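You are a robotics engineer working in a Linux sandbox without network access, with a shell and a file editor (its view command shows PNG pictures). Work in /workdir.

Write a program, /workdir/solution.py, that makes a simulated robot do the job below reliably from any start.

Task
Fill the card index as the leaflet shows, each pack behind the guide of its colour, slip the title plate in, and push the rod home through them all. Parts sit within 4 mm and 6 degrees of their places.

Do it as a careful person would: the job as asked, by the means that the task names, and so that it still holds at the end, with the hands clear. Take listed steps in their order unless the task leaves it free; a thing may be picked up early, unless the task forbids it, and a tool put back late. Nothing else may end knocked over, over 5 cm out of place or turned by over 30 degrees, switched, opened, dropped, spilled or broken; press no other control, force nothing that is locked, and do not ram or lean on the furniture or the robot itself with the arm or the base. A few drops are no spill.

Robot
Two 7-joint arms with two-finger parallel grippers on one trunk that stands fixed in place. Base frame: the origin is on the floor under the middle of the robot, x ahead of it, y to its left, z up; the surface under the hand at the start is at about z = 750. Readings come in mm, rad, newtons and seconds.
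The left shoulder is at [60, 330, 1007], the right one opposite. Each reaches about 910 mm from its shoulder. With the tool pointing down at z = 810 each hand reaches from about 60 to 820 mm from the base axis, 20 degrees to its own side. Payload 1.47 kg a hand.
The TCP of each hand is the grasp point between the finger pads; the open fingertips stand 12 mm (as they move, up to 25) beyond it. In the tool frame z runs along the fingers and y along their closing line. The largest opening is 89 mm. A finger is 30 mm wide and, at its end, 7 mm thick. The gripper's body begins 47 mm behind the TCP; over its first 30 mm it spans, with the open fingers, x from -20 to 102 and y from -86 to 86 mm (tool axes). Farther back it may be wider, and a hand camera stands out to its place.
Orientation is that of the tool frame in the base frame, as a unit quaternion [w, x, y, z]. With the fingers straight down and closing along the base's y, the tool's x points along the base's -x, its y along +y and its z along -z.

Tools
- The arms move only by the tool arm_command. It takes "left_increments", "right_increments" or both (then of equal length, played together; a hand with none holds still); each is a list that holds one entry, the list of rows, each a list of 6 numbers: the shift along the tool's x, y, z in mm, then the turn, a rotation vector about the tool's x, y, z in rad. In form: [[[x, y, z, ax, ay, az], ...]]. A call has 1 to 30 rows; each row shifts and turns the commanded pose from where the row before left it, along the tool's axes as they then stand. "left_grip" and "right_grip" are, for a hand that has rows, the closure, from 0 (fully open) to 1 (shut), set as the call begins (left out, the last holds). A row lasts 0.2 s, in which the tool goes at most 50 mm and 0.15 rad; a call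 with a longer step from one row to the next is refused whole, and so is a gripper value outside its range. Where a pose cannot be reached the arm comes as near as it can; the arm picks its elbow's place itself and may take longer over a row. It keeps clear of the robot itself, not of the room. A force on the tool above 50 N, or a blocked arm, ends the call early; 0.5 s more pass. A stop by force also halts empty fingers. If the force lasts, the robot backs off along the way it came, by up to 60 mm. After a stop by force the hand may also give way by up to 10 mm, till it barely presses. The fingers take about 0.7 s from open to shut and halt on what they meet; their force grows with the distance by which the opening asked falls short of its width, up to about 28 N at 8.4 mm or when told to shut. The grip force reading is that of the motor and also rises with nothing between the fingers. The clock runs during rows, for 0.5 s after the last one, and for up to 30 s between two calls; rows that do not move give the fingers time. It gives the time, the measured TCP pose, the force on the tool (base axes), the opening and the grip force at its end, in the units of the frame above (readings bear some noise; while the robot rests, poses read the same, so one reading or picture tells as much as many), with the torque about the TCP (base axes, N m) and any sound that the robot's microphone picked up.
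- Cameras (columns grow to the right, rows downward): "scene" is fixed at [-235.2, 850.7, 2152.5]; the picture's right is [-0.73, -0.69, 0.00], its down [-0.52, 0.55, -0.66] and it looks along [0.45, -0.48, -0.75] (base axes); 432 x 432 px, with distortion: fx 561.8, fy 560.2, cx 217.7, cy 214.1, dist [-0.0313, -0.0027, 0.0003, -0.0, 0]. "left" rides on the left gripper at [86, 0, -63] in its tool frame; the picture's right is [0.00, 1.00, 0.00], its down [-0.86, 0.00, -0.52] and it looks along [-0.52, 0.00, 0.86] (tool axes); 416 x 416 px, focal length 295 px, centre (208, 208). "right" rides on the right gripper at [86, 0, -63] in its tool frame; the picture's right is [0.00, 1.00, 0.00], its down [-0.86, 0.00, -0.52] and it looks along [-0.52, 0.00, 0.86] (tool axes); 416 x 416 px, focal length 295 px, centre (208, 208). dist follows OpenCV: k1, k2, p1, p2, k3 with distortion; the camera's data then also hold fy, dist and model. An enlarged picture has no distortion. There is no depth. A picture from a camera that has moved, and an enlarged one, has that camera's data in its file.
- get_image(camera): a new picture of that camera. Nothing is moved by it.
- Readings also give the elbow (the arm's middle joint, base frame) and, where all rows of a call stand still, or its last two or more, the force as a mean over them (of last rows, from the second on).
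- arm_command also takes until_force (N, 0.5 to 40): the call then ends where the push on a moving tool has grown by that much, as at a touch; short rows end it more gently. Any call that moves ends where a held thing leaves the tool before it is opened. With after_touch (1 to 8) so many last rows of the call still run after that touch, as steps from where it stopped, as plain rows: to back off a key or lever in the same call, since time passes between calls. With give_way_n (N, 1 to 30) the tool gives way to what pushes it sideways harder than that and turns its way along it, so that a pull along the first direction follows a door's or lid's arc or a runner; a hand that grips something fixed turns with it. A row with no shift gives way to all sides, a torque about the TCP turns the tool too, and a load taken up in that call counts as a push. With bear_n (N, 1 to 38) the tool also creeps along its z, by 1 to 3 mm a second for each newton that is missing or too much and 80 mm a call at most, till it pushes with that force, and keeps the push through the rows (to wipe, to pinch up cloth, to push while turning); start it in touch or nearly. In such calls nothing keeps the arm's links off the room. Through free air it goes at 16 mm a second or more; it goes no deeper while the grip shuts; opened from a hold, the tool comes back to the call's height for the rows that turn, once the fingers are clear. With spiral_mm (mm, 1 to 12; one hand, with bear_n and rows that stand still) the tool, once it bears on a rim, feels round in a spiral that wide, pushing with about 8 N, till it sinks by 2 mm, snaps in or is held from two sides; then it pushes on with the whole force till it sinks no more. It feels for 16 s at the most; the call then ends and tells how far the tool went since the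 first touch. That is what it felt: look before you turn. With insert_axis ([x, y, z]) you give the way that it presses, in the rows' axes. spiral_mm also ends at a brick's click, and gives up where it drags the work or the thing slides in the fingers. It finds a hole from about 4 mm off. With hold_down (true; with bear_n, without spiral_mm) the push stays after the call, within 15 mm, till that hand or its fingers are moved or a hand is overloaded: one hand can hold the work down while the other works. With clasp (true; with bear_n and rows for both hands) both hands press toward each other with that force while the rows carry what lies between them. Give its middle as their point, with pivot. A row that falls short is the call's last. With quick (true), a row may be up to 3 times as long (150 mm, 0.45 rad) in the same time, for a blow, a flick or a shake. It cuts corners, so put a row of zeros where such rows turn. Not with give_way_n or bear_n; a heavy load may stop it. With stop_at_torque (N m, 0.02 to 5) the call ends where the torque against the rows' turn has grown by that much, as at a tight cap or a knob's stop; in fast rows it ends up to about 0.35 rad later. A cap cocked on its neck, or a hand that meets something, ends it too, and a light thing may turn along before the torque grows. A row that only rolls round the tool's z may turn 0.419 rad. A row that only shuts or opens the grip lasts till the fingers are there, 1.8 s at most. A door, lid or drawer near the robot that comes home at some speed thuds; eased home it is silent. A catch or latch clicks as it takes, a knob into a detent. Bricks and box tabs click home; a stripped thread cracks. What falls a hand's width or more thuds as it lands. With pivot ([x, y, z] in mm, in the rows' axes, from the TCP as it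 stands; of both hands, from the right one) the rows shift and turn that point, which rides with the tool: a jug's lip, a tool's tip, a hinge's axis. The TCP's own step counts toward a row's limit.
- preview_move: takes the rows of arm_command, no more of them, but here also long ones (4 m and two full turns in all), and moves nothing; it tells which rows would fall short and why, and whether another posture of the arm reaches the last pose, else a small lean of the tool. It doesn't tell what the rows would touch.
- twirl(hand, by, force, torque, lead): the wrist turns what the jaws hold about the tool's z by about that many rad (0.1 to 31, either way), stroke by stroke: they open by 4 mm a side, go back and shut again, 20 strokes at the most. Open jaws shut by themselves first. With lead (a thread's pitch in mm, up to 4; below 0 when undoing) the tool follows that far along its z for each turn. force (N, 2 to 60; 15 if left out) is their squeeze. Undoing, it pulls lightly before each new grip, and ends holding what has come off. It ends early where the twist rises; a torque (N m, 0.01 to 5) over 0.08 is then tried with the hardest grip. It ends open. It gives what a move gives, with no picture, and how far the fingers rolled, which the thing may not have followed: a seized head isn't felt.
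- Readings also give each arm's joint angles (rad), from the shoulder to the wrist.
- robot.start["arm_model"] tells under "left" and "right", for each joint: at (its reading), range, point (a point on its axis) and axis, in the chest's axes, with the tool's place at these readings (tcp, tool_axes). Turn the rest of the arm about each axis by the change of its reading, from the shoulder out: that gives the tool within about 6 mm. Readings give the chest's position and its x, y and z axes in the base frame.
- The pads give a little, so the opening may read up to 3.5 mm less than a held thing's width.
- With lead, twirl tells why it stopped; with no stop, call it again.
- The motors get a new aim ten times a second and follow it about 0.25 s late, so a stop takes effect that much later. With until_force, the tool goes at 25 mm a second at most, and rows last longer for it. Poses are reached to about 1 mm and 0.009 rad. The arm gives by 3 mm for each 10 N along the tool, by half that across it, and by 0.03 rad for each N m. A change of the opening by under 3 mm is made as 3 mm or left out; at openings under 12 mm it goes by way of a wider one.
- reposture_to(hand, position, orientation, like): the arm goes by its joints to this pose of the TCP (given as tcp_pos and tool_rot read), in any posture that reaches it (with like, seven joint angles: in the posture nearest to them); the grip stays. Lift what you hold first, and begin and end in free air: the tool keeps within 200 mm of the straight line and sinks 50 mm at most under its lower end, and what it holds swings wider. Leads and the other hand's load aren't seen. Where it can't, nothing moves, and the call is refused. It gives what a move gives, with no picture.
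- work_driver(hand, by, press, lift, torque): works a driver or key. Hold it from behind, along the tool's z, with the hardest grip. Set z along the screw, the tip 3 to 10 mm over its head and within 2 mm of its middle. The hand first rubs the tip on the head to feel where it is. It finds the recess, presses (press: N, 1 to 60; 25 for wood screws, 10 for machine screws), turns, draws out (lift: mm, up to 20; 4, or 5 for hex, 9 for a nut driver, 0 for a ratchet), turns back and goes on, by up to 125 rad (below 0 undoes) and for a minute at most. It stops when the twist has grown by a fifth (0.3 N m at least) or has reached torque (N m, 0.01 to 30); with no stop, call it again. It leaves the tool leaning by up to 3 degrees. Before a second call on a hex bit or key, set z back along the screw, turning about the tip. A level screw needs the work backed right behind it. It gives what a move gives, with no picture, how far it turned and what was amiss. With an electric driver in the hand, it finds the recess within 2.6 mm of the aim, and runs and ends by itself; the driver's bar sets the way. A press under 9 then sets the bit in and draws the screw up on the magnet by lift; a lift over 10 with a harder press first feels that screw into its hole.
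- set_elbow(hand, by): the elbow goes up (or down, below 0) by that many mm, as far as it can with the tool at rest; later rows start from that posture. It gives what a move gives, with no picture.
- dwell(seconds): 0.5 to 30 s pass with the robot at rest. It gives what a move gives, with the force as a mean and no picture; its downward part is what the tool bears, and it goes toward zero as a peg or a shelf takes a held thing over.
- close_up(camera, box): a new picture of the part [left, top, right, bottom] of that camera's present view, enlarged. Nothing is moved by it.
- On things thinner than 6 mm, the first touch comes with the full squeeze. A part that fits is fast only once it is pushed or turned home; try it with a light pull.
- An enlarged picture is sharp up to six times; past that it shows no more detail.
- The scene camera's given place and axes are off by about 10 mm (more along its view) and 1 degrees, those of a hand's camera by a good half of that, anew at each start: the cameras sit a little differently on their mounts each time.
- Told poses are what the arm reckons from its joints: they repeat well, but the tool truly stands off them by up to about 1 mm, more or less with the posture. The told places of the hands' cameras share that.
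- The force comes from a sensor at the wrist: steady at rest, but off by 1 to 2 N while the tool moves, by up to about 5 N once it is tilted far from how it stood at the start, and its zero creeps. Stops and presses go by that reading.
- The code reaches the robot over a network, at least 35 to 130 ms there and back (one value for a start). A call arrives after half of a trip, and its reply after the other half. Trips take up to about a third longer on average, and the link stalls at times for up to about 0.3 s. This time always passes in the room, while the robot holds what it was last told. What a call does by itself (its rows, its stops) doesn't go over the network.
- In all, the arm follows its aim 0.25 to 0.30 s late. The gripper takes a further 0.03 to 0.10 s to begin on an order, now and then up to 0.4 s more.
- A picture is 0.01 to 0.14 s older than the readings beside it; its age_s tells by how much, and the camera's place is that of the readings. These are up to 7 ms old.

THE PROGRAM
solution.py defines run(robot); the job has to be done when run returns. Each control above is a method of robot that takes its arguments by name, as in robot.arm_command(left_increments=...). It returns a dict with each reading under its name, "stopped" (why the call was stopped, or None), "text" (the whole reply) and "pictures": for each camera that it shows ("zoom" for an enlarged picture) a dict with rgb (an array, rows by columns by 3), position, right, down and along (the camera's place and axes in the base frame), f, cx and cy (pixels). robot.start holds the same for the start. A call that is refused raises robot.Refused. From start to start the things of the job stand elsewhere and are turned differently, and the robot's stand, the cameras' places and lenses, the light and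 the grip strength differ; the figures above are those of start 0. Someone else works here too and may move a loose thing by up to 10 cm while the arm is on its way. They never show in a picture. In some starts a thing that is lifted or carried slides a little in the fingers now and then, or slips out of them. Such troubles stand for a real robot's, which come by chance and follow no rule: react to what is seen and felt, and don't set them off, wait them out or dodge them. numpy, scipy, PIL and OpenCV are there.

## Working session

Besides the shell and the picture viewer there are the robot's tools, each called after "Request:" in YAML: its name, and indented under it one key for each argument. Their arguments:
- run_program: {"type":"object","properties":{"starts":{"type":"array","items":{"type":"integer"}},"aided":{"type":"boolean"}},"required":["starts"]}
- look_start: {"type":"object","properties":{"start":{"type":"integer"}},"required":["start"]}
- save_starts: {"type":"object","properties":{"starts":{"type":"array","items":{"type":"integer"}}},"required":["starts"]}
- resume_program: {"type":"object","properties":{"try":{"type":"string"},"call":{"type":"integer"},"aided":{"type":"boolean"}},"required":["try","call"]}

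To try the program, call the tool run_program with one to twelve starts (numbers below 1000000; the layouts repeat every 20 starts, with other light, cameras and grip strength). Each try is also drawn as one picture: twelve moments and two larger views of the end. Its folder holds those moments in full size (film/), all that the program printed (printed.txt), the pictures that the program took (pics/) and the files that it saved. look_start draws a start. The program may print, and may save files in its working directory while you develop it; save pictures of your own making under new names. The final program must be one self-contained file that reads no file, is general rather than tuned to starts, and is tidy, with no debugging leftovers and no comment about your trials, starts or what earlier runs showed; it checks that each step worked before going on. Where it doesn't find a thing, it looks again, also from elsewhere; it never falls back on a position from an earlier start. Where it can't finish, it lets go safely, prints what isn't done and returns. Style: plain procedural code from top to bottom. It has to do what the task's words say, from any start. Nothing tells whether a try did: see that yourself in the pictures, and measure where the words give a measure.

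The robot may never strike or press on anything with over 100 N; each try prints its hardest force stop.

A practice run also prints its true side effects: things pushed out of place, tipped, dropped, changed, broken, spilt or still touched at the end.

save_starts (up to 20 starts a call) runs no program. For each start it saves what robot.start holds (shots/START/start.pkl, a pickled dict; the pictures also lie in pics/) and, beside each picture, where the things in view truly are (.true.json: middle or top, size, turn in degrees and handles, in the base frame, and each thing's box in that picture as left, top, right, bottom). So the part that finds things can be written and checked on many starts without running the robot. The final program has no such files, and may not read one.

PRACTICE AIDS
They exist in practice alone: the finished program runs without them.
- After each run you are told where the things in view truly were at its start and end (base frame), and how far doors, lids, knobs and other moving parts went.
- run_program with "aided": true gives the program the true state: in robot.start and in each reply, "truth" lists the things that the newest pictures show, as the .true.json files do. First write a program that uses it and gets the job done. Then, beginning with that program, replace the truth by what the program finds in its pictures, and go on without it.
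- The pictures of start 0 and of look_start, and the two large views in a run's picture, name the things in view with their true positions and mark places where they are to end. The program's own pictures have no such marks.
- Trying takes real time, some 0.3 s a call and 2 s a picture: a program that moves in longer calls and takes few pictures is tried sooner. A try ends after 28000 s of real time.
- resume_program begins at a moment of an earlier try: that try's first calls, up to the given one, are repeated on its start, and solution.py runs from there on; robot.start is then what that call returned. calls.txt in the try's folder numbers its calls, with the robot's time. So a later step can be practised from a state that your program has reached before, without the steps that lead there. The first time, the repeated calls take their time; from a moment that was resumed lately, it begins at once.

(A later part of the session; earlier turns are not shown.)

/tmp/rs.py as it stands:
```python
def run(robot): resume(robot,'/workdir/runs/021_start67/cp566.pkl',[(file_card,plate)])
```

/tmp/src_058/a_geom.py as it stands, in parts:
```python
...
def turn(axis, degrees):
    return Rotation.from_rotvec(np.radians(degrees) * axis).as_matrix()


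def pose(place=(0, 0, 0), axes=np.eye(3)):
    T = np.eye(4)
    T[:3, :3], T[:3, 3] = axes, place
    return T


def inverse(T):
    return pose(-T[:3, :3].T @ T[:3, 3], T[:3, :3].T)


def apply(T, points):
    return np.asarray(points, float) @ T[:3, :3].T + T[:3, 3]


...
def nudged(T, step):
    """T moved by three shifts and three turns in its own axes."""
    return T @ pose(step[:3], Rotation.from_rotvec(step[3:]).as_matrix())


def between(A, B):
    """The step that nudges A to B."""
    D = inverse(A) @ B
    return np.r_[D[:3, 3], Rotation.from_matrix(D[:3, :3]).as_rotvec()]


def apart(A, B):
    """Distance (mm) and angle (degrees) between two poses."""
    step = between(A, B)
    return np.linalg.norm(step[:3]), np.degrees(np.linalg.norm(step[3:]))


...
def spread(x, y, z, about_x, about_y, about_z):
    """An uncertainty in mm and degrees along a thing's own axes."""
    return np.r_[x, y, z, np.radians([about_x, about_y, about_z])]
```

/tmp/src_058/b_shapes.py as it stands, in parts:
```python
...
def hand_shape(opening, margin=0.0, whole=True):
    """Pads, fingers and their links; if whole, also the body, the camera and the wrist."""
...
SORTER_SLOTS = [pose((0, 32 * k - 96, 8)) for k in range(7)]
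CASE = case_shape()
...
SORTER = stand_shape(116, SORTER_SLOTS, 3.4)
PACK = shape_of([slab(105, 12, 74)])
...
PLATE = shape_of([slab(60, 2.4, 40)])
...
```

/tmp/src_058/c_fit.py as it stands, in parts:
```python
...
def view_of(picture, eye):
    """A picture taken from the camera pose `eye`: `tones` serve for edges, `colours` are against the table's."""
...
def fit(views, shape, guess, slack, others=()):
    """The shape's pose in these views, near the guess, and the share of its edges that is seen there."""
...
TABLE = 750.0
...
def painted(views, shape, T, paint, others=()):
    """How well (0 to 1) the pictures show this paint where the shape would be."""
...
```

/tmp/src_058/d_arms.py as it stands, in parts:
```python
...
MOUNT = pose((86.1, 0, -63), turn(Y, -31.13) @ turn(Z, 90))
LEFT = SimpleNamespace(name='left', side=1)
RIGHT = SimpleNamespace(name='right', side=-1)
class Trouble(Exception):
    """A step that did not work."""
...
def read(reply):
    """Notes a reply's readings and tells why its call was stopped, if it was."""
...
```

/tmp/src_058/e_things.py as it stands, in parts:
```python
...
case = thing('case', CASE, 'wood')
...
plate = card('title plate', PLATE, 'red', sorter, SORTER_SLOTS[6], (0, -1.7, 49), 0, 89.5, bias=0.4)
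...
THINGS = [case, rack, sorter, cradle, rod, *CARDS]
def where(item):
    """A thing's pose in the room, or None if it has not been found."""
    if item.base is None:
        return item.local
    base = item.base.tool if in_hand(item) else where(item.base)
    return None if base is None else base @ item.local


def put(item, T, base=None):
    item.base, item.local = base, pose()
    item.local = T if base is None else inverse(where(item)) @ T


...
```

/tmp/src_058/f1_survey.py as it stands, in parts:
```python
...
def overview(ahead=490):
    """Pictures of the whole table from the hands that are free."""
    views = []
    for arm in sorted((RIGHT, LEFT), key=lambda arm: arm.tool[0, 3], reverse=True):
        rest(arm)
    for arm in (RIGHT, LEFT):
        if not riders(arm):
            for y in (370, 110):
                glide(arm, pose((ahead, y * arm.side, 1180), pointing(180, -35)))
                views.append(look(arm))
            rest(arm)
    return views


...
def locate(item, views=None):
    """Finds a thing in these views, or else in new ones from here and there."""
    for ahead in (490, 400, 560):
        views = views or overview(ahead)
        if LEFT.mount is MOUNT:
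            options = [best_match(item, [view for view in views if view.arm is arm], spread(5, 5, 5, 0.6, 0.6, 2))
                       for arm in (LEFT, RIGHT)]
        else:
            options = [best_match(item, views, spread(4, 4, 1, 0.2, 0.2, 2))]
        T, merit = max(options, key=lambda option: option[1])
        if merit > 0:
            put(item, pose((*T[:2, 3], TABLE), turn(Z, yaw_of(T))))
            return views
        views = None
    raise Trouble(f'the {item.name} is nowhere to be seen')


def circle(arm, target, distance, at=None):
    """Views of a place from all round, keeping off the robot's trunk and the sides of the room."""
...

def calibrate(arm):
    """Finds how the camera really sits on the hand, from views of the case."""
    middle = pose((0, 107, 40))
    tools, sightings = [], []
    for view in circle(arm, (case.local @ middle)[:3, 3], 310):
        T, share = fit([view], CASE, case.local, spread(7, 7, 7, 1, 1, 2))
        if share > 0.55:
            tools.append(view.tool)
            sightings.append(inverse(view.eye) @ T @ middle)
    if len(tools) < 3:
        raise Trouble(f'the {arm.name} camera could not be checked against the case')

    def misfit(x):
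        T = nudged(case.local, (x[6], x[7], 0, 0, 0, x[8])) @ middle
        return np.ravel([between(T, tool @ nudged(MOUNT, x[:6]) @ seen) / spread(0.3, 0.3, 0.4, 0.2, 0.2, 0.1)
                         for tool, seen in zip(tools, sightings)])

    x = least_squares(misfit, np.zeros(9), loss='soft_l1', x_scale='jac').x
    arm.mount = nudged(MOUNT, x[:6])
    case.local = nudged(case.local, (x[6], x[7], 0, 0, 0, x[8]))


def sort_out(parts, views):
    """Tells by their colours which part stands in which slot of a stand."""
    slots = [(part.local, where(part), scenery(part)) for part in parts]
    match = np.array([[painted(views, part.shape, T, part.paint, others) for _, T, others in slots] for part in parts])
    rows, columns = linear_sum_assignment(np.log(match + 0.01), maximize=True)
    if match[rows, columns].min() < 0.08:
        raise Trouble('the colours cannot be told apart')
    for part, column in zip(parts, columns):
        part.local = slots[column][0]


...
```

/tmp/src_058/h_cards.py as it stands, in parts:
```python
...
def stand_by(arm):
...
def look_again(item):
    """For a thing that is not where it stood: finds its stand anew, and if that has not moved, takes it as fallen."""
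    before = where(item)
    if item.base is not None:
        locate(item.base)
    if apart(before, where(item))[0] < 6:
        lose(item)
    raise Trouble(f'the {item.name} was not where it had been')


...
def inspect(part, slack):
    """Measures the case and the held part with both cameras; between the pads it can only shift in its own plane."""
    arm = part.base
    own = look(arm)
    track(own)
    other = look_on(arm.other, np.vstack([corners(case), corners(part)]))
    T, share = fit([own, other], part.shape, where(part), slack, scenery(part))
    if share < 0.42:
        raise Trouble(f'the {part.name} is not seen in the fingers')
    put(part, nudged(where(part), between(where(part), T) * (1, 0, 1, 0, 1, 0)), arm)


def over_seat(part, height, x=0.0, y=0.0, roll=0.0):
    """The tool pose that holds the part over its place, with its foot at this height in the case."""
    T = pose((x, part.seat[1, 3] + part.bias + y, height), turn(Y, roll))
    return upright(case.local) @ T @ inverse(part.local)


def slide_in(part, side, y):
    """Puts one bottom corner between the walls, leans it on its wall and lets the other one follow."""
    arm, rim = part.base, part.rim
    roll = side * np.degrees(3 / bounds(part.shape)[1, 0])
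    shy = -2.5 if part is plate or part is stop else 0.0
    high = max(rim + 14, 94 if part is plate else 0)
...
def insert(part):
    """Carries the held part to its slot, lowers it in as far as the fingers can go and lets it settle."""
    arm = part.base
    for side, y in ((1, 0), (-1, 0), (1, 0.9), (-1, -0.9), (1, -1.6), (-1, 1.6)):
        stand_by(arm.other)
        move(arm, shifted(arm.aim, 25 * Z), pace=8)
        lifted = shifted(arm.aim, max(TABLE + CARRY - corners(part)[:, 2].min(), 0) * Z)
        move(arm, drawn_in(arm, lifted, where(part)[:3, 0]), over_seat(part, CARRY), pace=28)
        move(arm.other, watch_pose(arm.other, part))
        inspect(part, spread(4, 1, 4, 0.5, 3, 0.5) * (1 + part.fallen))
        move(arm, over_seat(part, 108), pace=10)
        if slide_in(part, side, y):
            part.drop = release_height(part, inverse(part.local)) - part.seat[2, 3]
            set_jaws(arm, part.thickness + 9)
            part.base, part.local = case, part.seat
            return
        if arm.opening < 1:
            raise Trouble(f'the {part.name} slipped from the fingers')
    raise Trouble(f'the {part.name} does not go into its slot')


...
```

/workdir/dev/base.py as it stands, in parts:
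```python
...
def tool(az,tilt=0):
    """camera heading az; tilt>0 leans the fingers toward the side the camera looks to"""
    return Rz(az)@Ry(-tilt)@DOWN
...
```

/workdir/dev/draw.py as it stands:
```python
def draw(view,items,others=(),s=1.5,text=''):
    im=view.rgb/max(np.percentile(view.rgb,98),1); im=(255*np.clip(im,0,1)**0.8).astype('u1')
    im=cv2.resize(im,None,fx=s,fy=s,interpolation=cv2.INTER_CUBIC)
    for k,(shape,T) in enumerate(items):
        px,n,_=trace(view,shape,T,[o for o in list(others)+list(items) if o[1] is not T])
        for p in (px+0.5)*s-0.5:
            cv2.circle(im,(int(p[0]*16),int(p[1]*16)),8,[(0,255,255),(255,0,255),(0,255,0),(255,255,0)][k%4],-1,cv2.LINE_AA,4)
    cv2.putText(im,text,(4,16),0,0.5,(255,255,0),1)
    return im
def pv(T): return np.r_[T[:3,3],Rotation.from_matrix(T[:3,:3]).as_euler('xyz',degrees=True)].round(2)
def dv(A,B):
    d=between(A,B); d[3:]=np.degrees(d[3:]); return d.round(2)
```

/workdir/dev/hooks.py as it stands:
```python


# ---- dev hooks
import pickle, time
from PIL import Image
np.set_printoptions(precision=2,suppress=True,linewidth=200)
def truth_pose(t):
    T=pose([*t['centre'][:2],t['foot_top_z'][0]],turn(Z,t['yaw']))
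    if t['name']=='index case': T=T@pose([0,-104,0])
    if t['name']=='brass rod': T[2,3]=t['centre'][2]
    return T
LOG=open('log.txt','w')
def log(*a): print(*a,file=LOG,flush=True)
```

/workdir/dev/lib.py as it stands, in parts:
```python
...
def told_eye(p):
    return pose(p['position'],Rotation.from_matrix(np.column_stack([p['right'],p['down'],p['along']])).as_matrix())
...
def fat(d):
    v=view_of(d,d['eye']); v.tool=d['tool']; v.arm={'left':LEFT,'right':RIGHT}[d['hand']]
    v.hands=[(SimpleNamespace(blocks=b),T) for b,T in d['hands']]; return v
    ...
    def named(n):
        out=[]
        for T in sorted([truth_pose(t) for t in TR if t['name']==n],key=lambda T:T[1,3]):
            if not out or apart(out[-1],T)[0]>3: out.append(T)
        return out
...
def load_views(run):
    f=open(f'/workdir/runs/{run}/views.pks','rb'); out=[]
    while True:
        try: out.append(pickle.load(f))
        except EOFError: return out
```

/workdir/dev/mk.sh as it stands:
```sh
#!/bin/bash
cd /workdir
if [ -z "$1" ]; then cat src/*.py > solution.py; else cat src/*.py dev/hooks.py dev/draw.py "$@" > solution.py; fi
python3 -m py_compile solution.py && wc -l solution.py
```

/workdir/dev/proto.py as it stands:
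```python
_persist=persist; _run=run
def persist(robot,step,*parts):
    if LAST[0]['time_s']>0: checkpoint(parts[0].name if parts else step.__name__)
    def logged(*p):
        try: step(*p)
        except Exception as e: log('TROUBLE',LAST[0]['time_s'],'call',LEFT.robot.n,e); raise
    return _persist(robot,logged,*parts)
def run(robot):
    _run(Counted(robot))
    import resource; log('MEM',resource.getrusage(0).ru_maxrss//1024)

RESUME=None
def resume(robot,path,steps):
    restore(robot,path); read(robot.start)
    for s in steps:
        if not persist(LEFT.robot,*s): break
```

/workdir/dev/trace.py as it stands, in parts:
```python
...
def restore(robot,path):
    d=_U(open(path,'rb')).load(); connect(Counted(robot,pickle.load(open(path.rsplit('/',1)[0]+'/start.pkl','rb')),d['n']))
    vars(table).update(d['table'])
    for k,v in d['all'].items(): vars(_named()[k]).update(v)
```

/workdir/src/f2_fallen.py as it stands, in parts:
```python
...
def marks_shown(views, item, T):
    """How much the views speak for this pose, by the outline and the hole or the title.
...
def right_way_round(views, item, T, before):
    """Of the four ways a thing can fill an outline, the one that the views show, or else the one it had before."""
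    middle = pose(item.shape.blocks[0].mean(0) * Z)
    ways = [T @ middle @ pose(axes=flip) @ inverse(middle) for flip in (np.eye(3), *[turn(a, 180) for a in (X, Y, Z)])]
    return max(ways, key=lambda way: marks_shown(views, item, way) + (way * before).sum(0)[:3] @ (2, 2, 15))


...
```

```bash
cd /workdir && python3 - <<'EOF'
def sub(f,a,b):
    s=open(f).read(); assert s.count(a)==1,(f,a,s.count(a)); open(f,'w').write(s.replace(a,b))
f='src/f1_survey.py'; s=open(f).read()
a=s.index('def calibrate(arm):'); b=s.index('def sort_out(')
s=s[:a]+'''def adjust(views, slack):
    """Corrects the case's pose and both cameras' mounts by these views; returns the views that then agree."""
    middle, sightings = pose((0, 107, 40)), []
    for view in views:
        view.eye = view.tool @ view.arm.mount
        T, share = fit([view], CASE, case.local, slack)
        if share > 0.55:
            sightings.append((view, inverse(view.eye) @ T @ middle))

    def misfits(x):
        T = nudged(case.local, (x[12], x[13], 0, 0, 0, x[14])) @ middle
        return [between(T, nudged(view.eye, x[:6] if view.arm is LEFT else x[6:12]) @ seen)
                / spread(0.3, 0.3, 0.4, 0.2, 0.2, 0.1) for view, seen in sightings]

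    x = least_squares(lambda x: np.append(misfits(x), x / 100), np.zeros(15), loss='soft_l1', x_scale='jac').x
    agreeing = [view for (view, _), misfit in zip(sightings, misfits(x)) if abs(misfit).max() < 9]
    LEFT.mount, RIGHT.mount = nudged(LEFT.mount, x[:6]), nudged(RIGHT.mount, x[6:12])
    case.local = nudged(case.local, (x[12], x[13], 0, 0, 0, x[14]))
    return agreeing


def calibrate():
    """Finds how the cameras really sit on the hands, from views of the case."""
    views = [view for arm in (RIGHT, LEFT) for view in circle(arm, apply(case.local, (0, 107, 0)), 310)]
    for slack in (spread(7, 7, 7, 1, 1, 2), spread(5, 5, 5, 1, 1, 1), spread(2, 2, 2, 0.6, 0.6, 0.6)):
        agreeing = adjust(views, slack)
    if min(sum(view.arm is arm for view in agreeing) for arm in (LEFT, RIGHT)) < 3:
        LEFT.mount = RIGHT.mount = MOUNT
        raise Trouble('the cameras could not be checked against the case')


'''+s[b:]
open(f,'w').write(s)
sub(f,'''    for arm in (RIGHT, LEFT):
        if arm.mount is MOUNT:
            calibrate(arm)
''','''    if LEFT.mount is MOUNT:
        calibrate()
''')
f='src/h_cards.py'
sub(f,"    if apart(before, where(item))[0] < 6:","    if apart(before, where(item))[0] < 1.5:")
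sub(f,'''    put(part, nudged(where(part), between(where(part), T) * (1, 0, 1, 0, 1, 0)), arm)

''','''    put(part, nudged(where(part), between(where(part), T) * (1, 0, 1, 0, 1, 0)), arm)
    return other


def check_title(view):
    """Has the held plate turned round unless its title reads right from the front."""
    T = right_way_round([view], plate, where(plate), where(plate))
    if apart(T, where(plate))[1] > 90:
        put(plate, T, plate.base)
        plate.fallen = True
        stand_by(view.arm)
        raise Trouble('the title plate is the wrong way round')

''')
sub(f,'''        inspect(part, spread(4, 1, 4, 0.5, 3, 0.5) * (1 + part.fallen))
''','''        view = inspect(part, spread(4, 1, 4, 0.5, 3, 0.5) * (1 + part.fallen))
        if part is plate:
            check_title(view)
''')
EOF
cat > dev/t40.py <<'EOF'
exec(open('/workdir/dev/lib.py').read())
import re
old={**pickle.load(open('/tmp/cal0.pkl','rb')),**pickle.load(open('/tmp/cal1.pkl','rb'))}
_ls=least_squares; RES=[0]
def least_squares(f,*a,**k):
    r=_ls(f,*a,**k); RES[0]=abs(f(r.x)[:-15]).reshape(-1,6).max(1) if len(f(r.x))>15 else []; return r
for f in sorted(glob.glob('/workdir/runs/0[2-6]*/views.pks'))[int(sys.argv[1])::2]:
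    run=f.split('/')[3]; L=open(f'/workdir/runs/{run}/log.txt').read()
    ms=re.findall(r'match case ([\d.]+) \[(.*?)\]',L)[:2]
    if len(ms)<2 or not L.lstrip().startswith('match case'): continue
    fh=open(f,'rb')
    try: D=[pickle.load(fh) for _ in range(12)]
    except EOFError: continue
    if [d['hand'][0] for d in D[:12]]!=list('rrllrrrrllll'): print(run,'other',''.join(d['hand'][0] for d in D)); continue
    p=np.array(max(ms,key=lambda m:float(m[0]))[1].split(),float); case.local=pose((*p[:2],TABLE),turn(Z,p[5])); C0=case.local
    V=[fat(d) for d in D[4:12]]; LEFT.mount=RIGHT.mount=MOUNT; n=[]; t=time.time()
    for slack in (spread(7, 7, 7, 1, 1, 2), spread(5, 5, 5, 1, 1, 1), spread(2, 2, 2, 0.6, 0.6, 0.6)): n.append(len(adjust(V,slack)))
    e=[max(abs(dv(old[run]['R']['joint'][a.name],a.mount))) for a in (LEFT,RIGHT)] if run in old else ''
    print(run.ljust(13),n,round(apart(C0,case.local)[0]),np.round(RES[0],1),np.round(e,2) if e else '',round(time.time()-t),flush=True)
EOF
export OMP_NUM_THREADS=1; (timeout 560 python3 dev/t40.py 0 > /tmp/c0.txt 2>&1 &); timeout 560 python3 dev/t40.py 1 > /tmp/c1.txt 2>&1; sleep 10; sort /tmp/c0.txt /tmp/c1.txt
```

```text
027_start102  [8, 8, 8] 7 [1.3 1.1 1.4 1.  2.7 1.3 1.1 2.1]  4
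027_start106  [8, 8, 8] 2 [1.3 1.3 1.6 1.7 1.9 1.6 0.6 1.7]  3
027_start109  [8, 8, 8] 15 [1.8 1.3 1.2 1.4 2.2 1.  0.8 2.1]  4
027_start92   [8, 8, 8] 4 [2.6 2.4 1.1 2.1 2.  2.6 1.2 1.8]  3
027_start95   [8, 8, 8] 8 [1.7 0.4 1.2 0.8 0.9 0.6 1.7 0.6]  3
027_start96   [8, 8, 8] 5 [1.2 2.1 0.9 1.2 1.2 0.9 0.8 1.3]  4
027_start97   [8, 8, 8] 4 [2.1 1.9 0.9 2.7 2.3 1.3 1.  1.2]  4
027_start98   [8, 8, 8] 5 [0.8 1.2 0.4 0.5 0.6 0.9 0.7 1.6]  4
028_start201  [8, 8, 8] 8 [1.4 0.9 1.4 1.5 2.2 1.4 0.7 0.6]  3
028_start202  [8, 8, 8] 8 [1.2 0.8 0.8 0.8 1.  1.5 1.1 0.7]  3
028_start203  [8, 8, 8] 7 [0.8 0.7 1.4 3.1 1.2 0.8 0.8 2. ]  4
028_start204  [8, 8, 8] 3 [0.8 1.  0.7 0.5 0.9 0.9 0.9 1.4]  3
028_start205  [8, 8, 8] 2 [1.2 1.4 1.3 1.3 1.3 1.5 0.7 0.7]  3
028_start206  [8, 8, 8] 2 [4.  1.8 1.1 2.4 3.3 0.9 2.7 2.4]  3
028_start207  [8, 8, 8] 2 [2.2 1.5 0.4 0.7 0.8 1.  0.5 1.3]  3
028_start208  [8, 8, 8] 13 [5.2 1.9 1.7 5.  2.7 2.  2.2 5.5]  3
040_start300  [8, 8, 8] 8 [0.9 0.7 0.6 1.7 0.4 1.1 1.  1. ] [0.01 0.04] 4
040_start301  [8, 8, 8] 7 [1.  1.7 0.8 1.5 1.1 1.1 1.2 0.9] [0.01 0.03] 4
040_start302  [7, 8, 8] 6 [1.3 3.  2.9 1.4 1.8 1.4 2.1 2.1] [0.01 0.01] 3
040_start303  [8, 8, 8] 3 [4.3 1.5 3.2 1.6 2.2 2.1 1.6 2.7] [0.02 0.02] 3
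040_start304  [8, 8, 8] 8 [0.8 1.5 0.5 1.7 0.9 0.7 1.5 0.8] [0.03 0.03] 3
040_start305  [8, 8, 8] 4 [3.3 2.1 0.8 3.1 2.3 1.2 1.5 3.5] [0.1  0.03] 3
040_start306  [8, 8, 8] 5 [1.8 1.3 0.8 1.  0.7 0.8 2.2 0.9] [0.01 0.01] 3
040_start307  [8, 8, 8] 6 [0.5 0.6 0.5 0.5 1.4 1.1 0.7 1.4] [0.01 0.02] 3
041_start300  [8, 8, 8] 9 [1.  1.4 0.5 1.9 0.7 0.9 0.5 0.6]  3
041_start303  [8, 8, 8] 4 [3.1 2.9 1.6 2.5 2.6 1.8 2.2 2.3]  3
041_start304  [8, 8, 8] 8 [0.9 1.  0.5 1.3 1.1 1.3 1.6 0.6]  3
042_start106  [8, 8, 8] 3 [1.5 1.  2.1 2.5 1.1 2.  0.8 1.7] [0.06 0.02] 3
042_start211  [8, 8, 8] 12 [0.8 1.3 1.9 1.  1.1 1.1 1.3 0.9] [0.03 0.03] 3
042_start300  [8, 8, 8] 9 [0.7 0.9 0.7 0.9 0.9 0.7 1.3 0.4]  3
042_start307  [8, 8, 8] 6 [0.5 0.8 0.6 1.2 1.1 0.5 0.6 0.4] [0.   0.03] 3
043_start211  [8, 8, 8] 11 [0.6 1.  2.3 1.5 0.6 1.1 1.2 0.8] [0.02 0.03] 3
043_start300  [8, 8, 8] 9 [2.1 1.  0.8 1.3 1.  0.9 0.9 1.9] [0.03 0.05] 3
043_start304  [8, 8, 8] 8 [1.3 1.9 1.6 1.  0.9 1.  1.2 1.5] [0.02 0.04] 3
043_start306  [8, 8, 8] 5 [1.8 0.7 0.9 2.  0.7 1.2 1.9 1.5]  3
043_start308  [8, 8, 8] 8 [0.7 0.7 1.1 0.6 0.7 1.7 0.5 0.8] [0.04 0.02] 3
043_start309  [8, 8, 8] 2 [1.8 2.  1.4 2.9 1.7 0.8 1.7 3.2] [0.1  0.03] 3
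043_start310  [8, 8, 8] 5 [0.8 0.9 0.6 1.5 0.7 0.7 1.  0.5] [0.01 0.02] 3
044_start300  [8, 8, 8] 8 [0.7 0.9 0.8 0.8 0.6 1.5 0.7 2. ]  3
044_start304  [8, 8, 8] 8 [1.7 1.8 1.1 1.1 0.9 0.8 1.3 1.1]  3
044_start310  [8, 8, 8] 4 [1.  0.9 0.8 0.5 0.6 0.6 1.1 1. ]  3
045_start311  [8, 8, 8] 3 [1.3 1.  1.4 1.4 2.3 1.3 1.  1.9] [0.06 0.01] 3
045_start312  [8, 8, 8] 7 [2.6 1.7 0.8 0.6 1.7 1.  0.6 1.9] [0.02 0.04] 3
045_start313  [8, 8, 8] 7 [3.7 1.2 2.7 2.2 4.1 1.  4.4 5.8] [0.02 0.03] 3
045_start314  [8, 8, 8] 7 [1.1 1.2 0.7 0.8 1.  2.2 0.7 0.8] [0.04 0.01] 3
045_start315  [8, 8, 8] 14 [0.8 0.7 0.5 1.  0.8 1.  1.  1.2] [0.03 0.01] 3
045_start316  [8, 8, 8] 8 [1.3 2.5 1.1 1.3 1.1 2.  2.  1.1] [0.03 0.05] 3
045_start317  [8, 8, 8] 4 [0.7 1.6 1.5 1.2 1.2 0.8 0.8 1.5] [0.03 0.02] 3
045_start318  [8, 8, 8] 6 [1.3 1.5 0.7 0.7 0.8 0.5 1.3 1.9] [0.04 0.04] 3
047_start502  [8, 8, 8] 3 [0.4 0.6 0.9 0.8 0.6 1.1 0.9 0.9] [0.01 0.01] 3
047_start519  [8, 8, 8] 4 [1.3 2.6 1.  1.5 1.8 0.8 1.  1.4] [0.02 0.12] 3
060_start548  [7, 8, 8] 13 [0.8 0.6 1.7 1.3 2.2 1.1 1.2 0.8] [0.11 0.06] 3
```

```bash
cd /workdir && cat > dev/t41.py <<'EOF'
exec(open('/workdir/dev/lib.py').read())
old={**pickle.load(open('/tmp/cal0.pkl','rb')),**pickle.load(open('/tmp/cal1.pkl','rb'))}
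P=apply(inverse(MOUNT),[(0,0,110)])[0]
A=[]
for run,d in sorted(old.items()):
    r=np.array([apply(d['R']['joint'][a],P)-apply(d['R']['two'][a],P) for a in ('left','right')]); A.append(r.ravel())
    print(run,r.ravel(),'| two',d['res']['two'][2,:3],'joint',d['res']['joint'][2,:3])
print(np.std(A,axis=0))
for k in ('now','two','joint'): print(k,np.std([d['res'][k] for d in old.values()],axis=0)[:,[0,1,2,5]].ravel())
EOF
python3 dev/t41.py
```

```text
040_start300 [ 0.05  0.03  0.01 -0.    0.01 -0.01] | two [-0.41 -0.64  0.64] joint [-0.06 -0.74  0.61]
040_start301 [ 0.01 -0.06 -0.05  0.06  0.15  0.09] | two [-0.91 -0.71 -0.  ] joint [-0.45 -0.55  0.09]
040_start302 [ 0.02 -0.15  0.23  0.01 -0.01 -0.2 ] | two [ 0.34 -1.08  0.49] joint [ 0.44 -0.94  0.08]
040_start303 [-0.14  0.12 -0.23  0.03  0.29  0.29] | two [ 0.78  1.78 -0.8 ] joint [ 0.69  1.94 -0.33]
040_start304 [ 0.04  0.11  0.19 -0.09 -0.08 -0.2 ] | two [ 0.18 -0.56  0.56] joint [-0.01 -0.7   0.22]
040_start305 [ 0.32  0.31  0.19 -0.1  -0.72 -0.28] | two [ 0.76 -0.39  0.75] joint [ 0.04 -1.36  0.39]
040_start306 [ 0.    0.02 -0.04  0.08  0.01  0.06] | two [-0.48  0.08  0.25] joint [-0.55  0.09  0.34]
040_start307 [-0.02 -0.08 -0.03  0.04  0.17  0.05] | two [-0.3  -0.22  0.63] joint [ 0.37 -0.    0.66]
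042_start106 [ 0.19 -0.26  0.27 -0.18 -0.   -0.23] | two [-1.85 -1.8   0.94] joint [-0.73 -1.6   0.44]
042_start211 [-0.02 -0.18 -0.06  0.06  0.19  0.06] | two [-0.77 -0.07  0.12] joint [0.02 0.22 0.14]
042_start307 [-0.03 -0.06 -0.06  0.08  0.17  0.08] | two [-0.63 -0.07  0.38] joint [0.04 0.08 0.44]
043_start211 [-0.   -0.18 -0.06  0.01  0.2   0.09] | two [-0.57  0.33 -0.16] joint [ 0.17  0.63 -0.11]
043_start300 [ 0.12  0.11  0.03  0.09  0.01 -0.02] | two [-0.4   0.05  0.34] joint [-0.28 -0.1   0.3 ]
043_start304 [ 0.04 -0.01  0.27 -0.1   0.09 -0.23] | two [-0.19 -0.99  0.85] joint [-0.02 -0.92  0.39]
043_start308 [ 0.02 -0.19 -0.05  0.    0.12  0.06] | two [-0.15  0.35  0.17] joint [0.47 0.66 0.24]
043_start309 [ 0.17  0.42  0.06 -0.11 -0.51 -0.09] | two [-0.4  -0.39  0.29] joint [-1.25 -1.21  0.24]
043_start310 [ 0.   -0.   -0.06  0.01 -0.08  0.06] | two [-0.15 -0.15 -0.14] joint [-0.1  -0.23 -0.04]
045_start311 [-0.14 -0.22 -0.05 -0.01  0.21  0.07] | two [-1.05  0.48 -0.16] joint [-0.39  0.89 -0.09]
045_start312 [ 0.13 -0.03  0.2  -0.03 -0.07 -0.21] | two [-0.23 -0.65  0.87] joint [ 0.16 -0.71  0.47]
045_start313 [ 0.18  0.53 -0.08  0.27 -0.54  0.11] | two [-1.01  0.77 -0.24] joint [-1.69 -0.22 -0.03]
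045_start314 [ 0.   -0.09 -0.01  0.01  0.02  0.  ] | two [-0.11  0.42  0.16] joint [0.21 0.53 0.15]
045_start315 [-0.04 -0.05 -0.17  0.06  0.03  0.14] | two [0.01 0.56 0.05] joint [0.13 0.64 0.32]
045_start316 [ 0.08  0.31  0.11 -0.02 -0.27 -0.18] | two [ 0.31  0.14 -0.2 ] joint [-0.62 -0.38 -0.42]
045_start317 [-0.05 -0.01 -0.12  0.02  0.06  0.23] | two [ 0.22  0.28 -0.29] joint [0.46 0.33 0.01]
045_start318 [ 0.13  0.12  0.02  0.05 -0.12 -0.03] | two [-0.62  0.35  0.22] joint [-0.83  0.17  0.24]
047_start502 [-0.   -0.01  0.05 -0.03 -0.02 -0.05] | two [0.27 0.17 0.55] joint [0.15 0.15 0.45]
047_start519 [ 0.06 -0.46  0.24 -0.02  0.2  -0.13] | two [-0.32 -0.5   0.03] joint [ 0.98  0.1  -0.38]
060_start548 [ 0.01 -0.3  -0.09  0.06  0.08  0.12] | two [-0.25  0.27 -0.16] joint [ 0.72  0.59 -0.01]
[0.1  0.21 0.13 0.08 0.23 0.15]
now [0.62 0.59 0.34 0.25 0.63 0.73 0.32 0.24 0.58 0.67 0.44 0.3 ]
two [0.64 0.59 0.36 0.22 0.6  0.73 0.32 0.21 0.55 0.67 0.41 0.27]
joint [0.74 0.56 0.36 0.06 0.67 0.82 0.32 0.05 0.58 0.76 0.28 0.13]
```

```bash
cd /workdir && cat > dev/t42.py <<'EOF'
exec(open('/workdir/dev/lib.py').read())
old={**pickle.load(open('/tmp/cal0.pkl','rb')),**pickle.load(open('/tmp/cal1.pkl','rb'))}
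ALL=pickle.load(open('/workdir/dev/held.pkl','rb')); named={t.name:t for t in THINGS}
MID=pose((0,107,40))
def solve(S,C,tie,sp=spread(0.3,0.3,0.4,0.2,0.2,0.1)):
    def misfit(x):
        r=[]
        for i,a in enumerate(('left','right')):
            c=x[12+3*i:15+3*i]; T=C@MID@pose((c[0],c[1],0),turn(Z,c[2]))
            r+=[between(T,tool@nudged(MOUNT,x[6*i:6*i+6])@seen)/sp for _,tool,seen,w in S[a]]
        return np.append(r,(x[12:15]-x[15:18])/tie)
    x=least_squares(misfit,np.zeros(18),loss='soft_l1',x_scale='jac').x
    return {'left':nudged(MOUNT,x[:6]),'right':nudged(MOUNT,x[6:12])},x[12:15]-x[15:]
out={}
for run,d in sorted(old.items()):
    C,S,O=d['keep']; R=dict(d['R'])
    R['yaw only'],diff=solve(S,C,np.array([50,50,.01])); R['soft'],_=solve(S,C,np.array([1,1,.15]))
    H=[h for h in ALL if h['run']==run and ('pack' in h['name'] or 'guide' in h['name'])]
    seen={'left':[],'right':[]}
    for h in H:
        v=fat(h['own']); it=named[h['name']]; loc=inverse(v.tool)@h['T']
        if abs(loc[2,2]+1)>.002 or abs(loc[1,3])>2.5: continue
        side=np.sign(loc[0,0]); ideal=pose((loc[0,3],0,loc[2,3]),np.diag([side,-side,-1]))
        T,q=fit([v],it.shape,v.tool@ideal,spread(.5,2,.5,.05,.3,2))
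        if q>.55 and (it.shape is PACK)==(v.arm is LEFT): seen[v.arm.name].append((inverse(v.eye)@T,ideal))
    if len(seen['left'])<3: continue
    out[run]={k:np.concatenate([np.median([dv(ideal,m[a]@s)[[1,5]] for s,ideal in seen[a]],axis=0) if len(seen[a])>2 else [np.nan]*2 for a in seen]) for k,m in R.items()}
    print(run,diff,*[f'{k} {v}' for k,v in out[run].items() if k in ('two','joint','yaw only')])
for k in R: A=np.array([o[k] for o in out.values()]); print(k.ljust(9),np.nanmean(A,0),np.nanstd(A,0))
EOF
OMP_NUM_THREADS=1 python3 dev/t42.py
```

```text
040_start302 [ 0.12  1.36 -0.  ] two [-0.18  0.16 -0.33  0.01] joint [-0.04  0.19 -0.32  0.  ] yaw only [-0.17  0.17 -0.36 -0.01]
040_start303 [ 0.07 -1.71 -0.  ] two [ 0.29 -0.12  0.58 -0.55] joint [ 0.17 -0.15  0.29 -0.62] yaw only [ 0.33 -0.1   0.56 -0.57]
040_start304 [0.3  0.64 0.  ] two [ 0.18 -0.1   0.01  0.44] joint [ 0.1  -0.21  0.09  0.46] yaw only [ 0.1  -0.17  0.11  0.49]
040_start305 [ 1.54 -0.86  0.  ] two [0.26 0.39 0.15 0.06] joint [-0.06  0.19  0.93  0.28] yaw only [-0.05  0.14  0.41  0.23]
040_start306 [ 0.2  -0.41 -0.  ] two [-0.14 -0.19   nan   nan] joint [-0.17 -0.17   nan   nan] yaw only [-0.14 -0.19   nan   nan]
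040_start307 [ 0.12 -0.27 -0.  ] two [-0.27 -0.08  0.08  0.28] joint [-0.18  0.04 -0.04  0.12] yaw only [-0.12  0.06 -0.03  0.14]
042_start106 [ 0.94  0.75 -0.  ] two [-0.19 -0.11  0.19  0.23] joint [0.03 0.08 0.15 0.15] yaw only [-0.04  0.04 -0.04  0.11]
042_start307 [ 0.19 -0.33 -0.  ] two [-0.16 -0.15  0.13  0.29] joint [-0.12 -0.04 -0.04  0.11] yaw only [-0.03  0.   -0.03  0.14]
043_start304 [-0.01  0.9  -0.  ] two [-0.15 -0.04  0.91  0.12] joint [-0.1  -0.1   0.84  0.04] yaw only [-0.13 -0.04  0.9   0.11]
043_start308 [-0.04 -0.29 -0.  ] two [-0.04 -0.06  0.51 -0.1 ] joint [ 0.12  0.1   0.34 -0.19] yaw only [ 0.07  0.07  0.32 -0.22]
043_start309 [ 0.76 -1.08  0.  ] two [-0.52  0.05 -0.6  -0.92] joint [-0.88 -0.19  0.03 -0.72] yaw only [-0.72 -0.18 -0.22 -0.71]
043_start310 [-0.3   0.22 -0.  ] two [-0.44  0.26  0.45 -0.17] joint [-0.44  0.29  0.53 -0.17] yaw only [-0.43  0.27  0.45 -0.19]
045_start314 [ 0.13 -0.12 -0.  ] two [-0.06 -0.11  0.1  -0.4 ] joint [ 0.03 -0.03  0.08 -0.43] yaw only [ 0.01 -0.04  0.04 -0.44]
045_start315 [ 0.38 -0.37 -0.  ] two [ 0.07 -0.27  0.17 -0.25] joint [ 0.12 -0.2   0.12 -0.28] yaw only [ 0.14 -0.22  0.09 -0.3 ]
045_start316 [-0.56  0.43  0.  ] two [0.18 0.17  nan  nan] joint [-0.13 -0.04   nan   nan] yaw only [-0.07 -0.03   nan   nan]
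045_start318 [0.65 0.16 0.  ] two [-0.3   0.03  0.7  -0.33] joint [-0.4  -0.03  0.8  -0.29] yaw only [-0.34 -0.02  0.76 -0.27]
047_start502 [-0.04  0.27  0.  ] two [-0.18  0.01 -0.32  0.54] joint [-0.18 -0.03 -0.31  0.57] yaw only [-0.22 -0.03 -0.31  0.57]
047_start519 [ 0.76 -0.61 -0.  ] two [-0.03 -0.08   nan   nan] joint [0.42 0.17  nan  nan] yaw only [0.2  0.12  nan  nan]
060_start548 [ 0.71 -0.24 -0.  ] two [-0.19 -0.01  0.4   0.42] joint [0.06 0.3  0.33 0.32] yaw only [0.04 0.19 0.18 0.2 ]
now       [-0.11 -0.01  0.21 -0.01] [0.21 0.16 0.39 0.42]
two       [-0.1  -0.01  0.2  -0.02] [0.22 0.16 0.38 0.39]
joint     [-0.09  0.01  0.24 -0.04] [0.27 0.16 0.37 0.36]
over      [-0.06  0.01  0.28 -0.01] [0.21 0.15 0.3  0.35]
yaw only  [-0.08  0.    0.18 -0.04] [0.23 0.13 0.35 0.35]
soft      [-0.09 -0.    0.18 -0.04] [0.22 0.13 0.35 0.35]
```

```bash
cd /workdir && python3 - <<'EOF'
f='src/f1_survey.py'; s=open(f).read()
a=s.index('def adjust('); b=s.index('def calibrate(')
s=s[:a]+'''def adjust(views, slack):
    """Corrects the case's pose and both cameras' mounts by these views; returns the views that then agree.

    The two arms share the case's heading, but each reckons its place a little differently."""
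    middle, sightings = pose((0, 107, 40)), []
    for view in views:
        view.eye = view.tool @ view.arm.mount
        T, share = fit([view], CASE, case.local, slack)
        if share > 0.55:
            sightings.append((view, inverse(view.eye) @ T @ middle))

    def misfit(x, view, seen):
        own = x[:8] if view.arm is LEFT else x[8:16]
        T = case.local @ middle @ pose((*own[6:], 0), turn(Z, x[16]))
        return between(T, nudged(view.eye, own[:6]) @ seen) / spread(0.3, 0.3, 0.4, 0.2, 0.2, 0.1)

    x = least_squares(lambda x: np.concatenate([x / 100, *[misfit(x, *sighting) for sighting in sightings]]),
                      np.zeros(17), loss='soft_l1', x_scale='jac').x
    agreeing = [view for view, seen in sightings if abs(misfit(x, view, seen)).max() < 10]
    LEFT.mount, RIGHT.mount = nudged(LEFT.mount, x[:6]), nudged(RIGHT.mount, x[8:14])
    case.local = case.local @ middle @ pose((*(x[6:8] + x[14:16]) / 2, 0), turn(Z, x[16])) @ inverse(middle)
    return agreeing


'''+s[b:]
open(f,'w').write(s)
EOF
sed -i 's/abs(f(r.x)\[:-15\])/abs(f(r.x)[17:])/; s/len(f(r.x))>15/len(f(r.x))>17/' dev/t40.py
export OMP_NUM_THREADS=1; (timeout 560 python3 dev/t40.py 0 > /tmp/c0.txt 2>&1 &); timeout 560 python3 dev/t40.py 1 > /tmp/c1.txt 2>&1; sleep 10; sort /tmp/c0.txt /tmp/c1.txt | awk '{print $2,$3,$4}' | sort | uniq -c;  sort /tmp/c0.txt /tmp/c1.txt | grep -E "208|313|548|303|305|206"
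```

```text
      2 [7, 8, 8]
     50 [8, 8, 8]
028_start206  [8, 8, 8] 2 [0.9 0.7 0.5 0.7 0.4 1.  1.6 1. ]  4
028_start208  [8, 8, 8] 13 [0.6 0.5 1.  0.8 1.1 1.  0.7 1.2]  4
040_start303  [8, 8, 8] 3 [1.6 1.1 1.2 0.9 0.3 0.7 1.1 0.8] [0.22 0.37] 4
040_start305  [8, 8, 8] 4 [1.1 0.4 0.8 1.  1.  1.  0.8 1.8] [0.44 0.61] 4
041_start303  [8, 8, 8] 4 [1.  0.8 1.1 1.1 1.1 0.7 1.  0.3]  4
045_start313  [8, 8, 8] 7 [0.8 1.3 1.  1.  0.6 2.5 0.7 0.5] [0.18 0.57] 4
060_start548  [7, 8, 8] 13 [0.8 0.6 1.8 1.5 0.8 1.  0.9 1.3] [0.11 0.43] 4
```

```bash
cd /workdir && cat > dev/t43.py <<'EOF'
exec(open('/workdir/dev/lib.py').read())
D=load_views('060_start548'); M={d['hand']:inverse(d['tool'])@d['eye'] for d in D[12:]}
P0=pickle.load(open('/workdir/runs/060_start548/start.pkl','rb'))
TOLD={h:inverse(pose(P0[h+'_tcp_pos'],Rotation.from_quat(P0[h+'_tool_rot'],scalar_first=True).as_matrix()))@told_eye(P0['pictures'][h]) for h in M}
def pic(n,hand,opening=17):
    f=glob.glob(f'/workdir/runs/059_start548/pics/{n:03d}_*.png')[0]; j=json.load(open(f[:-3]+'json')); j['rgb']=np.array(Image.open(f).convert('RGB'))
    tool=told_eye(j)@inverse(TOLD[hand]); v=view_of(j,tool@M[hand]); v.tool=tool; v.hands=[(hand_shape(opening,2.5,False),tool)]; return v
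v=pic(715,'right'); print(pv(v.tool))
S0=pose((352.86,-220.95,750),turn(Z,-15.11)); S,q=fit([v],SORTER,S0,spread(3,3,.5,.1,.1,2)); print('sorter',pv(S),q, dv(S0@SORTER_SLOTS[6],S@SORTER_SLOTS[6]))
for name,B in (('old',S0),('new',S)):
    T,q=fit([v],PLATE,B@SORTER_SLOTS[6],spread(3.5,2,.5,.5,.3,1),[(SORTER,B)]); print(name,dv(S@SORTER_SLOTS[6],T),round(q,2),round(painted([v],PLATE,T,'red',[(SORTER,B)]),2))
V=[pic(n,'right',89) for n in (738,741,745,748,752,756,759,762)]
scenery=lambda *a:[(SORTER,S)]
FL=(np.eye(3),turn(X,180),turn(Y,180),turn(Z,180)); mid=pose(20*Z)
T,q=fit(V,PLATE,S@SORTER_SLOTS[6],spread(3,2,1,1,1,1),scenery()); print(q,pv(T))
for sub in (V[:4],V): print([round(marks_shown(sub,plate,T@mid@pose(axes=f)@inverse(mid))) for f in FL])
own=pic(790,'right',2.4); w=pic(792,'left',89); w.hands+=own.hands; scenery=lambda *a:[]
T,q=fit([w],PLATE,own.tool@inverse(plate.grips[0]),spread(4,1,4,.5,3,.5)); print(q,pv(T))
print([round(marks_shown([w],plate,T@mid@pose(axes=f)@inverse(mid))) for f in FL])
EOF
OMP_NUM_THREADS=1 python3 dev/t43.py
```

```text
[ 375.43 -127.1   891.39  179.78    0.21  -15.18]
sorter [ 351.93 -216.24  750.39    0.01    0.07  -13.36] 0.720630064101237 [-5.05  4.25  0.41  0.01  0.07  1.75]
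old [ 5.48 -0.48 -0.37 -0.14 -0.06 -0.36] 0.77 0.3
new [ 0.94 -0.34  0.01 -0.03 -0.01 -0.01] 0.77 0.3
0.5596012042993925 [ 374.87 -123.47  760.16    0.81    0.02  -13.38]
[16, -69, -15, -70]
[79, -118, -7, -133]
0.7416663556315924 [374.22   7.37 869.04  -0.05   0.05 -88.76]
[-29, 0, -9, 0]
```

```bash
cd /workdir && ls runs/060_start548/cp*.pkl | tr '\n' ' '; cat dev/rs.sh; cat > /tmp/x.py <<'EOF'

def run(robot):
    restore(robot,'/workdir/runs/060_start548/cp576.pkl'); read(robot.start)
    plate.local=plate.local@pose(axes=turn(Z,180))
    for s in [(file_card,plate)]:
        if not persist(LEFT.robot,*s): break
EOF
dev/mk.sh dev/trace.py dev/proto.py dev/rec.py /tmp/x.py
```

```text
runs/060_start548/cp102.pkl runs/060_start548/cp136.pkl runs/060_start548/cp173.pkl runs/060_start548/cp212.pkl runs/060_start548/cp250.pkl runs/060_start548/cp286.pkl runs/060_start548/cp323.pkl runs/060_start548/cp361.pkl runs/060_start548/cp397.pkl runs/060_start548/cp433.pkl runs/060_start548/cp45.pkl runs/060_start548/cp469.pkl runs/060_start548/cp506.pkl runs/060_start548/cp576.pkl runs/060_start548/cp611.pkl runs/060_start548/cp66.pkl runs/060_start548/cp664.pkl #!/bin/bash
# rs.sh RUN CALL 'steps'
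cd /workdir; echo "def run(robot): resume(robot,'/workdir/runs/$1/cp$2.pkl',$3)" > /tmp/rs.py; dev/mk.sh dev/trace.py dev/proto.py /tmp/rs.py
1922 solution.py
```

Request:
resume_program:
  try: "060_start548"
  call: 576

```text
start 548: the program ran to its end; ended at 928 s after 49 calls; force stops 0; side effects: none; picture: runs/061_start548/film.png
truly, at the start (base frame, mm): index case middle [498.0, 44.0, 794.0], turned 56.0 degrees; index pack middle [373.0, 462.0, 795.0], turned 6.0 degrees; tab guide middle [336.0, -281.0, 805.0], turned -16.0 degrees; index pack middle [384.0, 354.0, 795.0], turned 6.0 degrees; tab guide middle [362.0, -188.0, 805.0], turned -16.0 degrees; index pack middle [366.0, 534.0, 795.0], turned 6.0 degrees; tab guide middle [328.0, -312.0, 805.0], turned -16.0 degrees; index pack middle [381.0, 390.0, 795.0], turned 6.0 degrees; tab guide middle [370.0, -157.0, 805.0], turned -16.0 degrees; index pack middle [370.0, 498.0, 795.0], turned 6.0 degrees; tab guide middle [345.0, -250.0, 805.0], turned -16.0 degrees; index pack middle [377.0, 426.0, 795.0], turned 6.0 degrees; tab guide middle [353.0, -219.0, 805.0], turned -16.0 degrees; back stop middle [527.0, 423.0, 785.0], turned 4.0 degrees; title plate middle [379.0, -127.0, 778.0], turned -16.0 degrees; brass rod middle [521.0, -269.0, 770.0], turned -3.0 degrees
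truly, at the end (base frame, mm): index case middle [481.0, 6.0, 794.0], turned -88.0 degrees; index pack middle [411.0, 3.0, 795.0], turned -88.0 degrees; tab guide middle [397.0, 3.0, 805.0], turned -87.0 degrees; index pack middle [439.0, 3.0, 795.0], turned -88.0 degrees; tab guide middle [425.0, 4.0, 805.0], turned -87.0 degrees; index pack middle [467.0, 6.0, 795.0], turned -88.0 degrees; tab guide middle [453.0, 5.0, 805.0], turned -87.0 degrees; index pack middle [495.0, 7.0, 795.0], turned -87.0 degrees; tab guide middle [481.0, 7.0, 805.0], turned -87.0 degrees; index pack middle [523.0, 8.0, 795.0], turned -88.0 degrees; tab guide middle [509.0, 8.0, 805.0], turned -87.0 degrees; index pack middle [551.0, 10.0, 795.0], turned -88.0 degrees; tab guide middle [537.0, 9.0, 805.0], turned -87.0 degrees; back stop middle [571.0, 9.0, 793.0], turned -88.0 degrees; title plate middle [375.0, 2.0, 819.0], turned -87.0 degrees; brass rod middle [521.0, -269.0, 770.0], turned -3.0 degrees
Trouble: the title plate is the wrong way round
```

```bash
cd /workdir && cat > /tmp/x.py <<'EOF'

_ts=title_shown
def title_shown(view,T): return _ts(view,T@pose(20*Z,turn(Y,180))@pose(-20*Z))
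def run(robot):
    restore(robot,'/workdir/runs/060_start548/cp576.pkl'); read(robot.start)
    for s in [(file_card,plate)]:
        if not persist(LEFT.robot,*s): break
EOF
dev/mk.sh dev/trace.py dev/proto.py dev/rec.py /tmp/x.py; cut -c1-170 runs/061_start548/log.txt
```

```text
1923 solution.py
== title plate call 576 t 859.0
  jaws 865.3 right 16.4 16.8 0.0 F [-0.5  1.1 -0.4]
  fit 001 title plate r 0.73 d [ 2.41 -3.56 -0.05 -0.06  0.01  1.96] at [ 376.48 -124.2   757.95   -0.06    0.01  166.86]
  paint red 0.34
  fit 002 title plate r 0.84 d [-0.94  0.27 -0.04  0.11 -0.03  0.03] at [ 377.33 -124.68  757.92    0.06   -0.01  166.89]
  paint red 0.2
  settle right 1.1 [-0.01 -0.05 -0.31] 0.42 F [-0.6  1.3 -0.3] w 16.8 j3 -0.04
  glide 872.8 right {'pace': 3, 'until_force': 4} miss [-0.11  0.18 -0.48  0.2  -0.25 -0.25] F [-0.5  1.1 -0.2] w 16.8 False
  jaws 873.9 right 0 2.4 24.5 F [-0.5  1.6 -0.1]
  fit 003 case r 0.81 d [ 0.87 -1.4   0.55 -0.06 -0.02  0.31] at [376.93   0.91 751.25  -0.06  -0.02 -87.17]
  fit 004 case l 0.88 d [-0.77  0.12 -1.22 -0.16  0.03 -0.68] at [377.     1.68 750.03  -0.21   0.01 -87.85]
  fit 005 title plate rl 0.75 d [ 1.43  0.64  0.15 -0.06  0.    0.19] at [377.65   0.7  870.85  -0.22   0.01 -87.38]
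TROUBLE 885.8 call 595 the title plate is the wrong way round
  jaws 886.8 right 0 2.4 24.4 F [-0.3  1.2 -0.4]
  ELBOW right [201.1, -519.0, 1188.9] 890.7
  fit 006 case r 0.78 d [-2.03  0.3  -0.08 -0.02  0.03 -0.01] at [377.13   2.95 751.17  -0.02   0.03 -87.18]
  fit 007 case l 0.88 d [ 0.72 -0.01 -1.2  -0.13 -0.   -0.53] at [377.15   2.23 749.97  -0.15   0.03 -87.71]
  fit 008 title plate rl 0.69 d [ 0.   -0.56  0.47  0.16  0.04  0.43] at [374.55   0.32 871.92   0.24  -0.05 -86.65]
  glide 904.8 right {'pace': 5, 'until_force': 5} miss [-0.47 -0.03  0.2   0.02 -0.19  0.15] F [-0.5  1.3 -0.5] w 2.4 False
  fit 009 case r 0.79 d [ 0.23 -0.01  0.23  0.01  0.09 -0.11] at [377.13   2.72 751.4    0.01   0.09 -87.28]
  fit 010 case l 0.89 d [ 0.47  0.08 -1.45 -0.11 -0.05 -0.44] at [377.23   2.26 749.95  -0.11   0.03 -87.72]
  fit 011 title plate rl 0.69 d [-0.08 -0.68  0.64  0.09  0.51  0.28] at [372.59   3.23 845.55   0.08   6.05 -87.04]
  settle right 4.4 [0.26 0.1  0.09] 0.21 F [-0.4  1.2 -0.4] w 2.4 j3 0.049
  glide 917.0 right {'pace': 2, 'until_force': 5} miss [ 0.07 -0.07 -0.05  0.42 -0.02  0.12] F [-0.2  1.5 -0.3] w 2.4 False
  glide 918.0 right {'pace': 4, 'until_force': 7} miss [-0.13 -0.08 -0.05  0.42 -0.02  0.12] F [-0.3  1.5 -0.3] w 2.4 False
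  jaws 919.1 right 11.4 12.0 0.1 F [-0.4  1.5 -0.3]
  fit 012 case l 0.9 d [ 0.88  0.02 -1.46 -0.15 -0.04 -0.3 ] at [377.19   1.84 749.94  -0.15   0.05 -87.59]
  fit 013 title plate l 0.86 d [-0.32 -0.02 -0.55  0.   -0.13 -0.  ] at [375.39   2.88 799.86   0.01  -0.05 -87.29]
```

Request:
resume_program:
  try: "060_start548"
  call: 576

```text
start 548: the program ran to its end; ended at 965 s after 75 calls; force stops 0; side effects: none; picture: runs/062_start548/film.png
truly, at the start (base frame, mm): index case middle [498.0, 44.0, 794.0], turned 56.0 degrees; index pack middle [373.0, 462.0, 795.0], turned 6.0 degrees; tab guide middle [336.0, -281.0, 805.0], turned -16.0 degrees; index pack middle [384.0, 354.0, 795.0], turned 6.0 degrees; tab guide middle [362.0, -188.0, 805.0], turned -16.0 degrees; index pack middle [366.0, 534.0, 795.0], turned 6.0 degrees; tab guide middle [328.0, -312.0, 805.0], turned -16.0 degrees; index pack middle [381.0, 390.0, 795.0], turned 6.0 degrees; tab guide middle [370.0, -157.0, 805.0], turned -16.0 degrees; index pack middle [370.0, 498.0, 795.0], turned 6.0 degrees; tab guide middle [345.0, -250.0, 805.0], turned -16.0 degrees; index pack middle [377.0, 426.0, 795.0], turned 6.0 degrees; tab guide middle [353.0, -219.0, 805.0], turned -16.0 degrees; back stop middle [527.0, 423.0, 785.0], turned 4.0 degrees; title plate middle [379.0, -127.0, 778.0], turned -16.0 degrees; brass rod middle [521.0, -269.0, 770.0], turned -3.0 degrees
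truly, at the end (base frame, mm): index case middle [481.0, 6.0, 794.0], turned -87.0 degrees; index pack middle [411.0, 3.0, 795.0], turned -88.0 degrees; tab guide middle [397.0, 2.0, 805.0], turned -87.0 degrees; index pack middle [439.0, 3.0, 795.0], turned -88.0 degrees; tab guide middle [425.0, 3.0, 805.0], turned -87.0 degrees; index pack middle [467.0, 6.0, 795.0], turned -88.0 degrees; tab guide middle [453.0, 5.0, 805.0], turned -87.0 degrees; index pack middle [495.0, 6.0, 795.0], turned -87.0 degrees; tab guide middle [481.0, 7.0, 805.0], turned -87.0 degrees; index pack middle [523.0, 8.0, 795.0], turned -88.0 degrees; tab guide middle [509.0, 8.0, 805.0], turned -87.0 degrees; index pack middle [551.0, 10.0, 795.0], turned -88.0 degrees; tab guide middle [537.0, 9.0, 805.0], turned -87.0 degrees; back stop middle [571.0, 9.0, 793.0], turned -88.0 degrees; title plate middle [376.0, 2.0, 819.0], turned 93.0 degrees; brass rod middle [521.0, -269.0, 770.0], turned -3.0 degrees
Trouble: the title plate is the wrong way round
```

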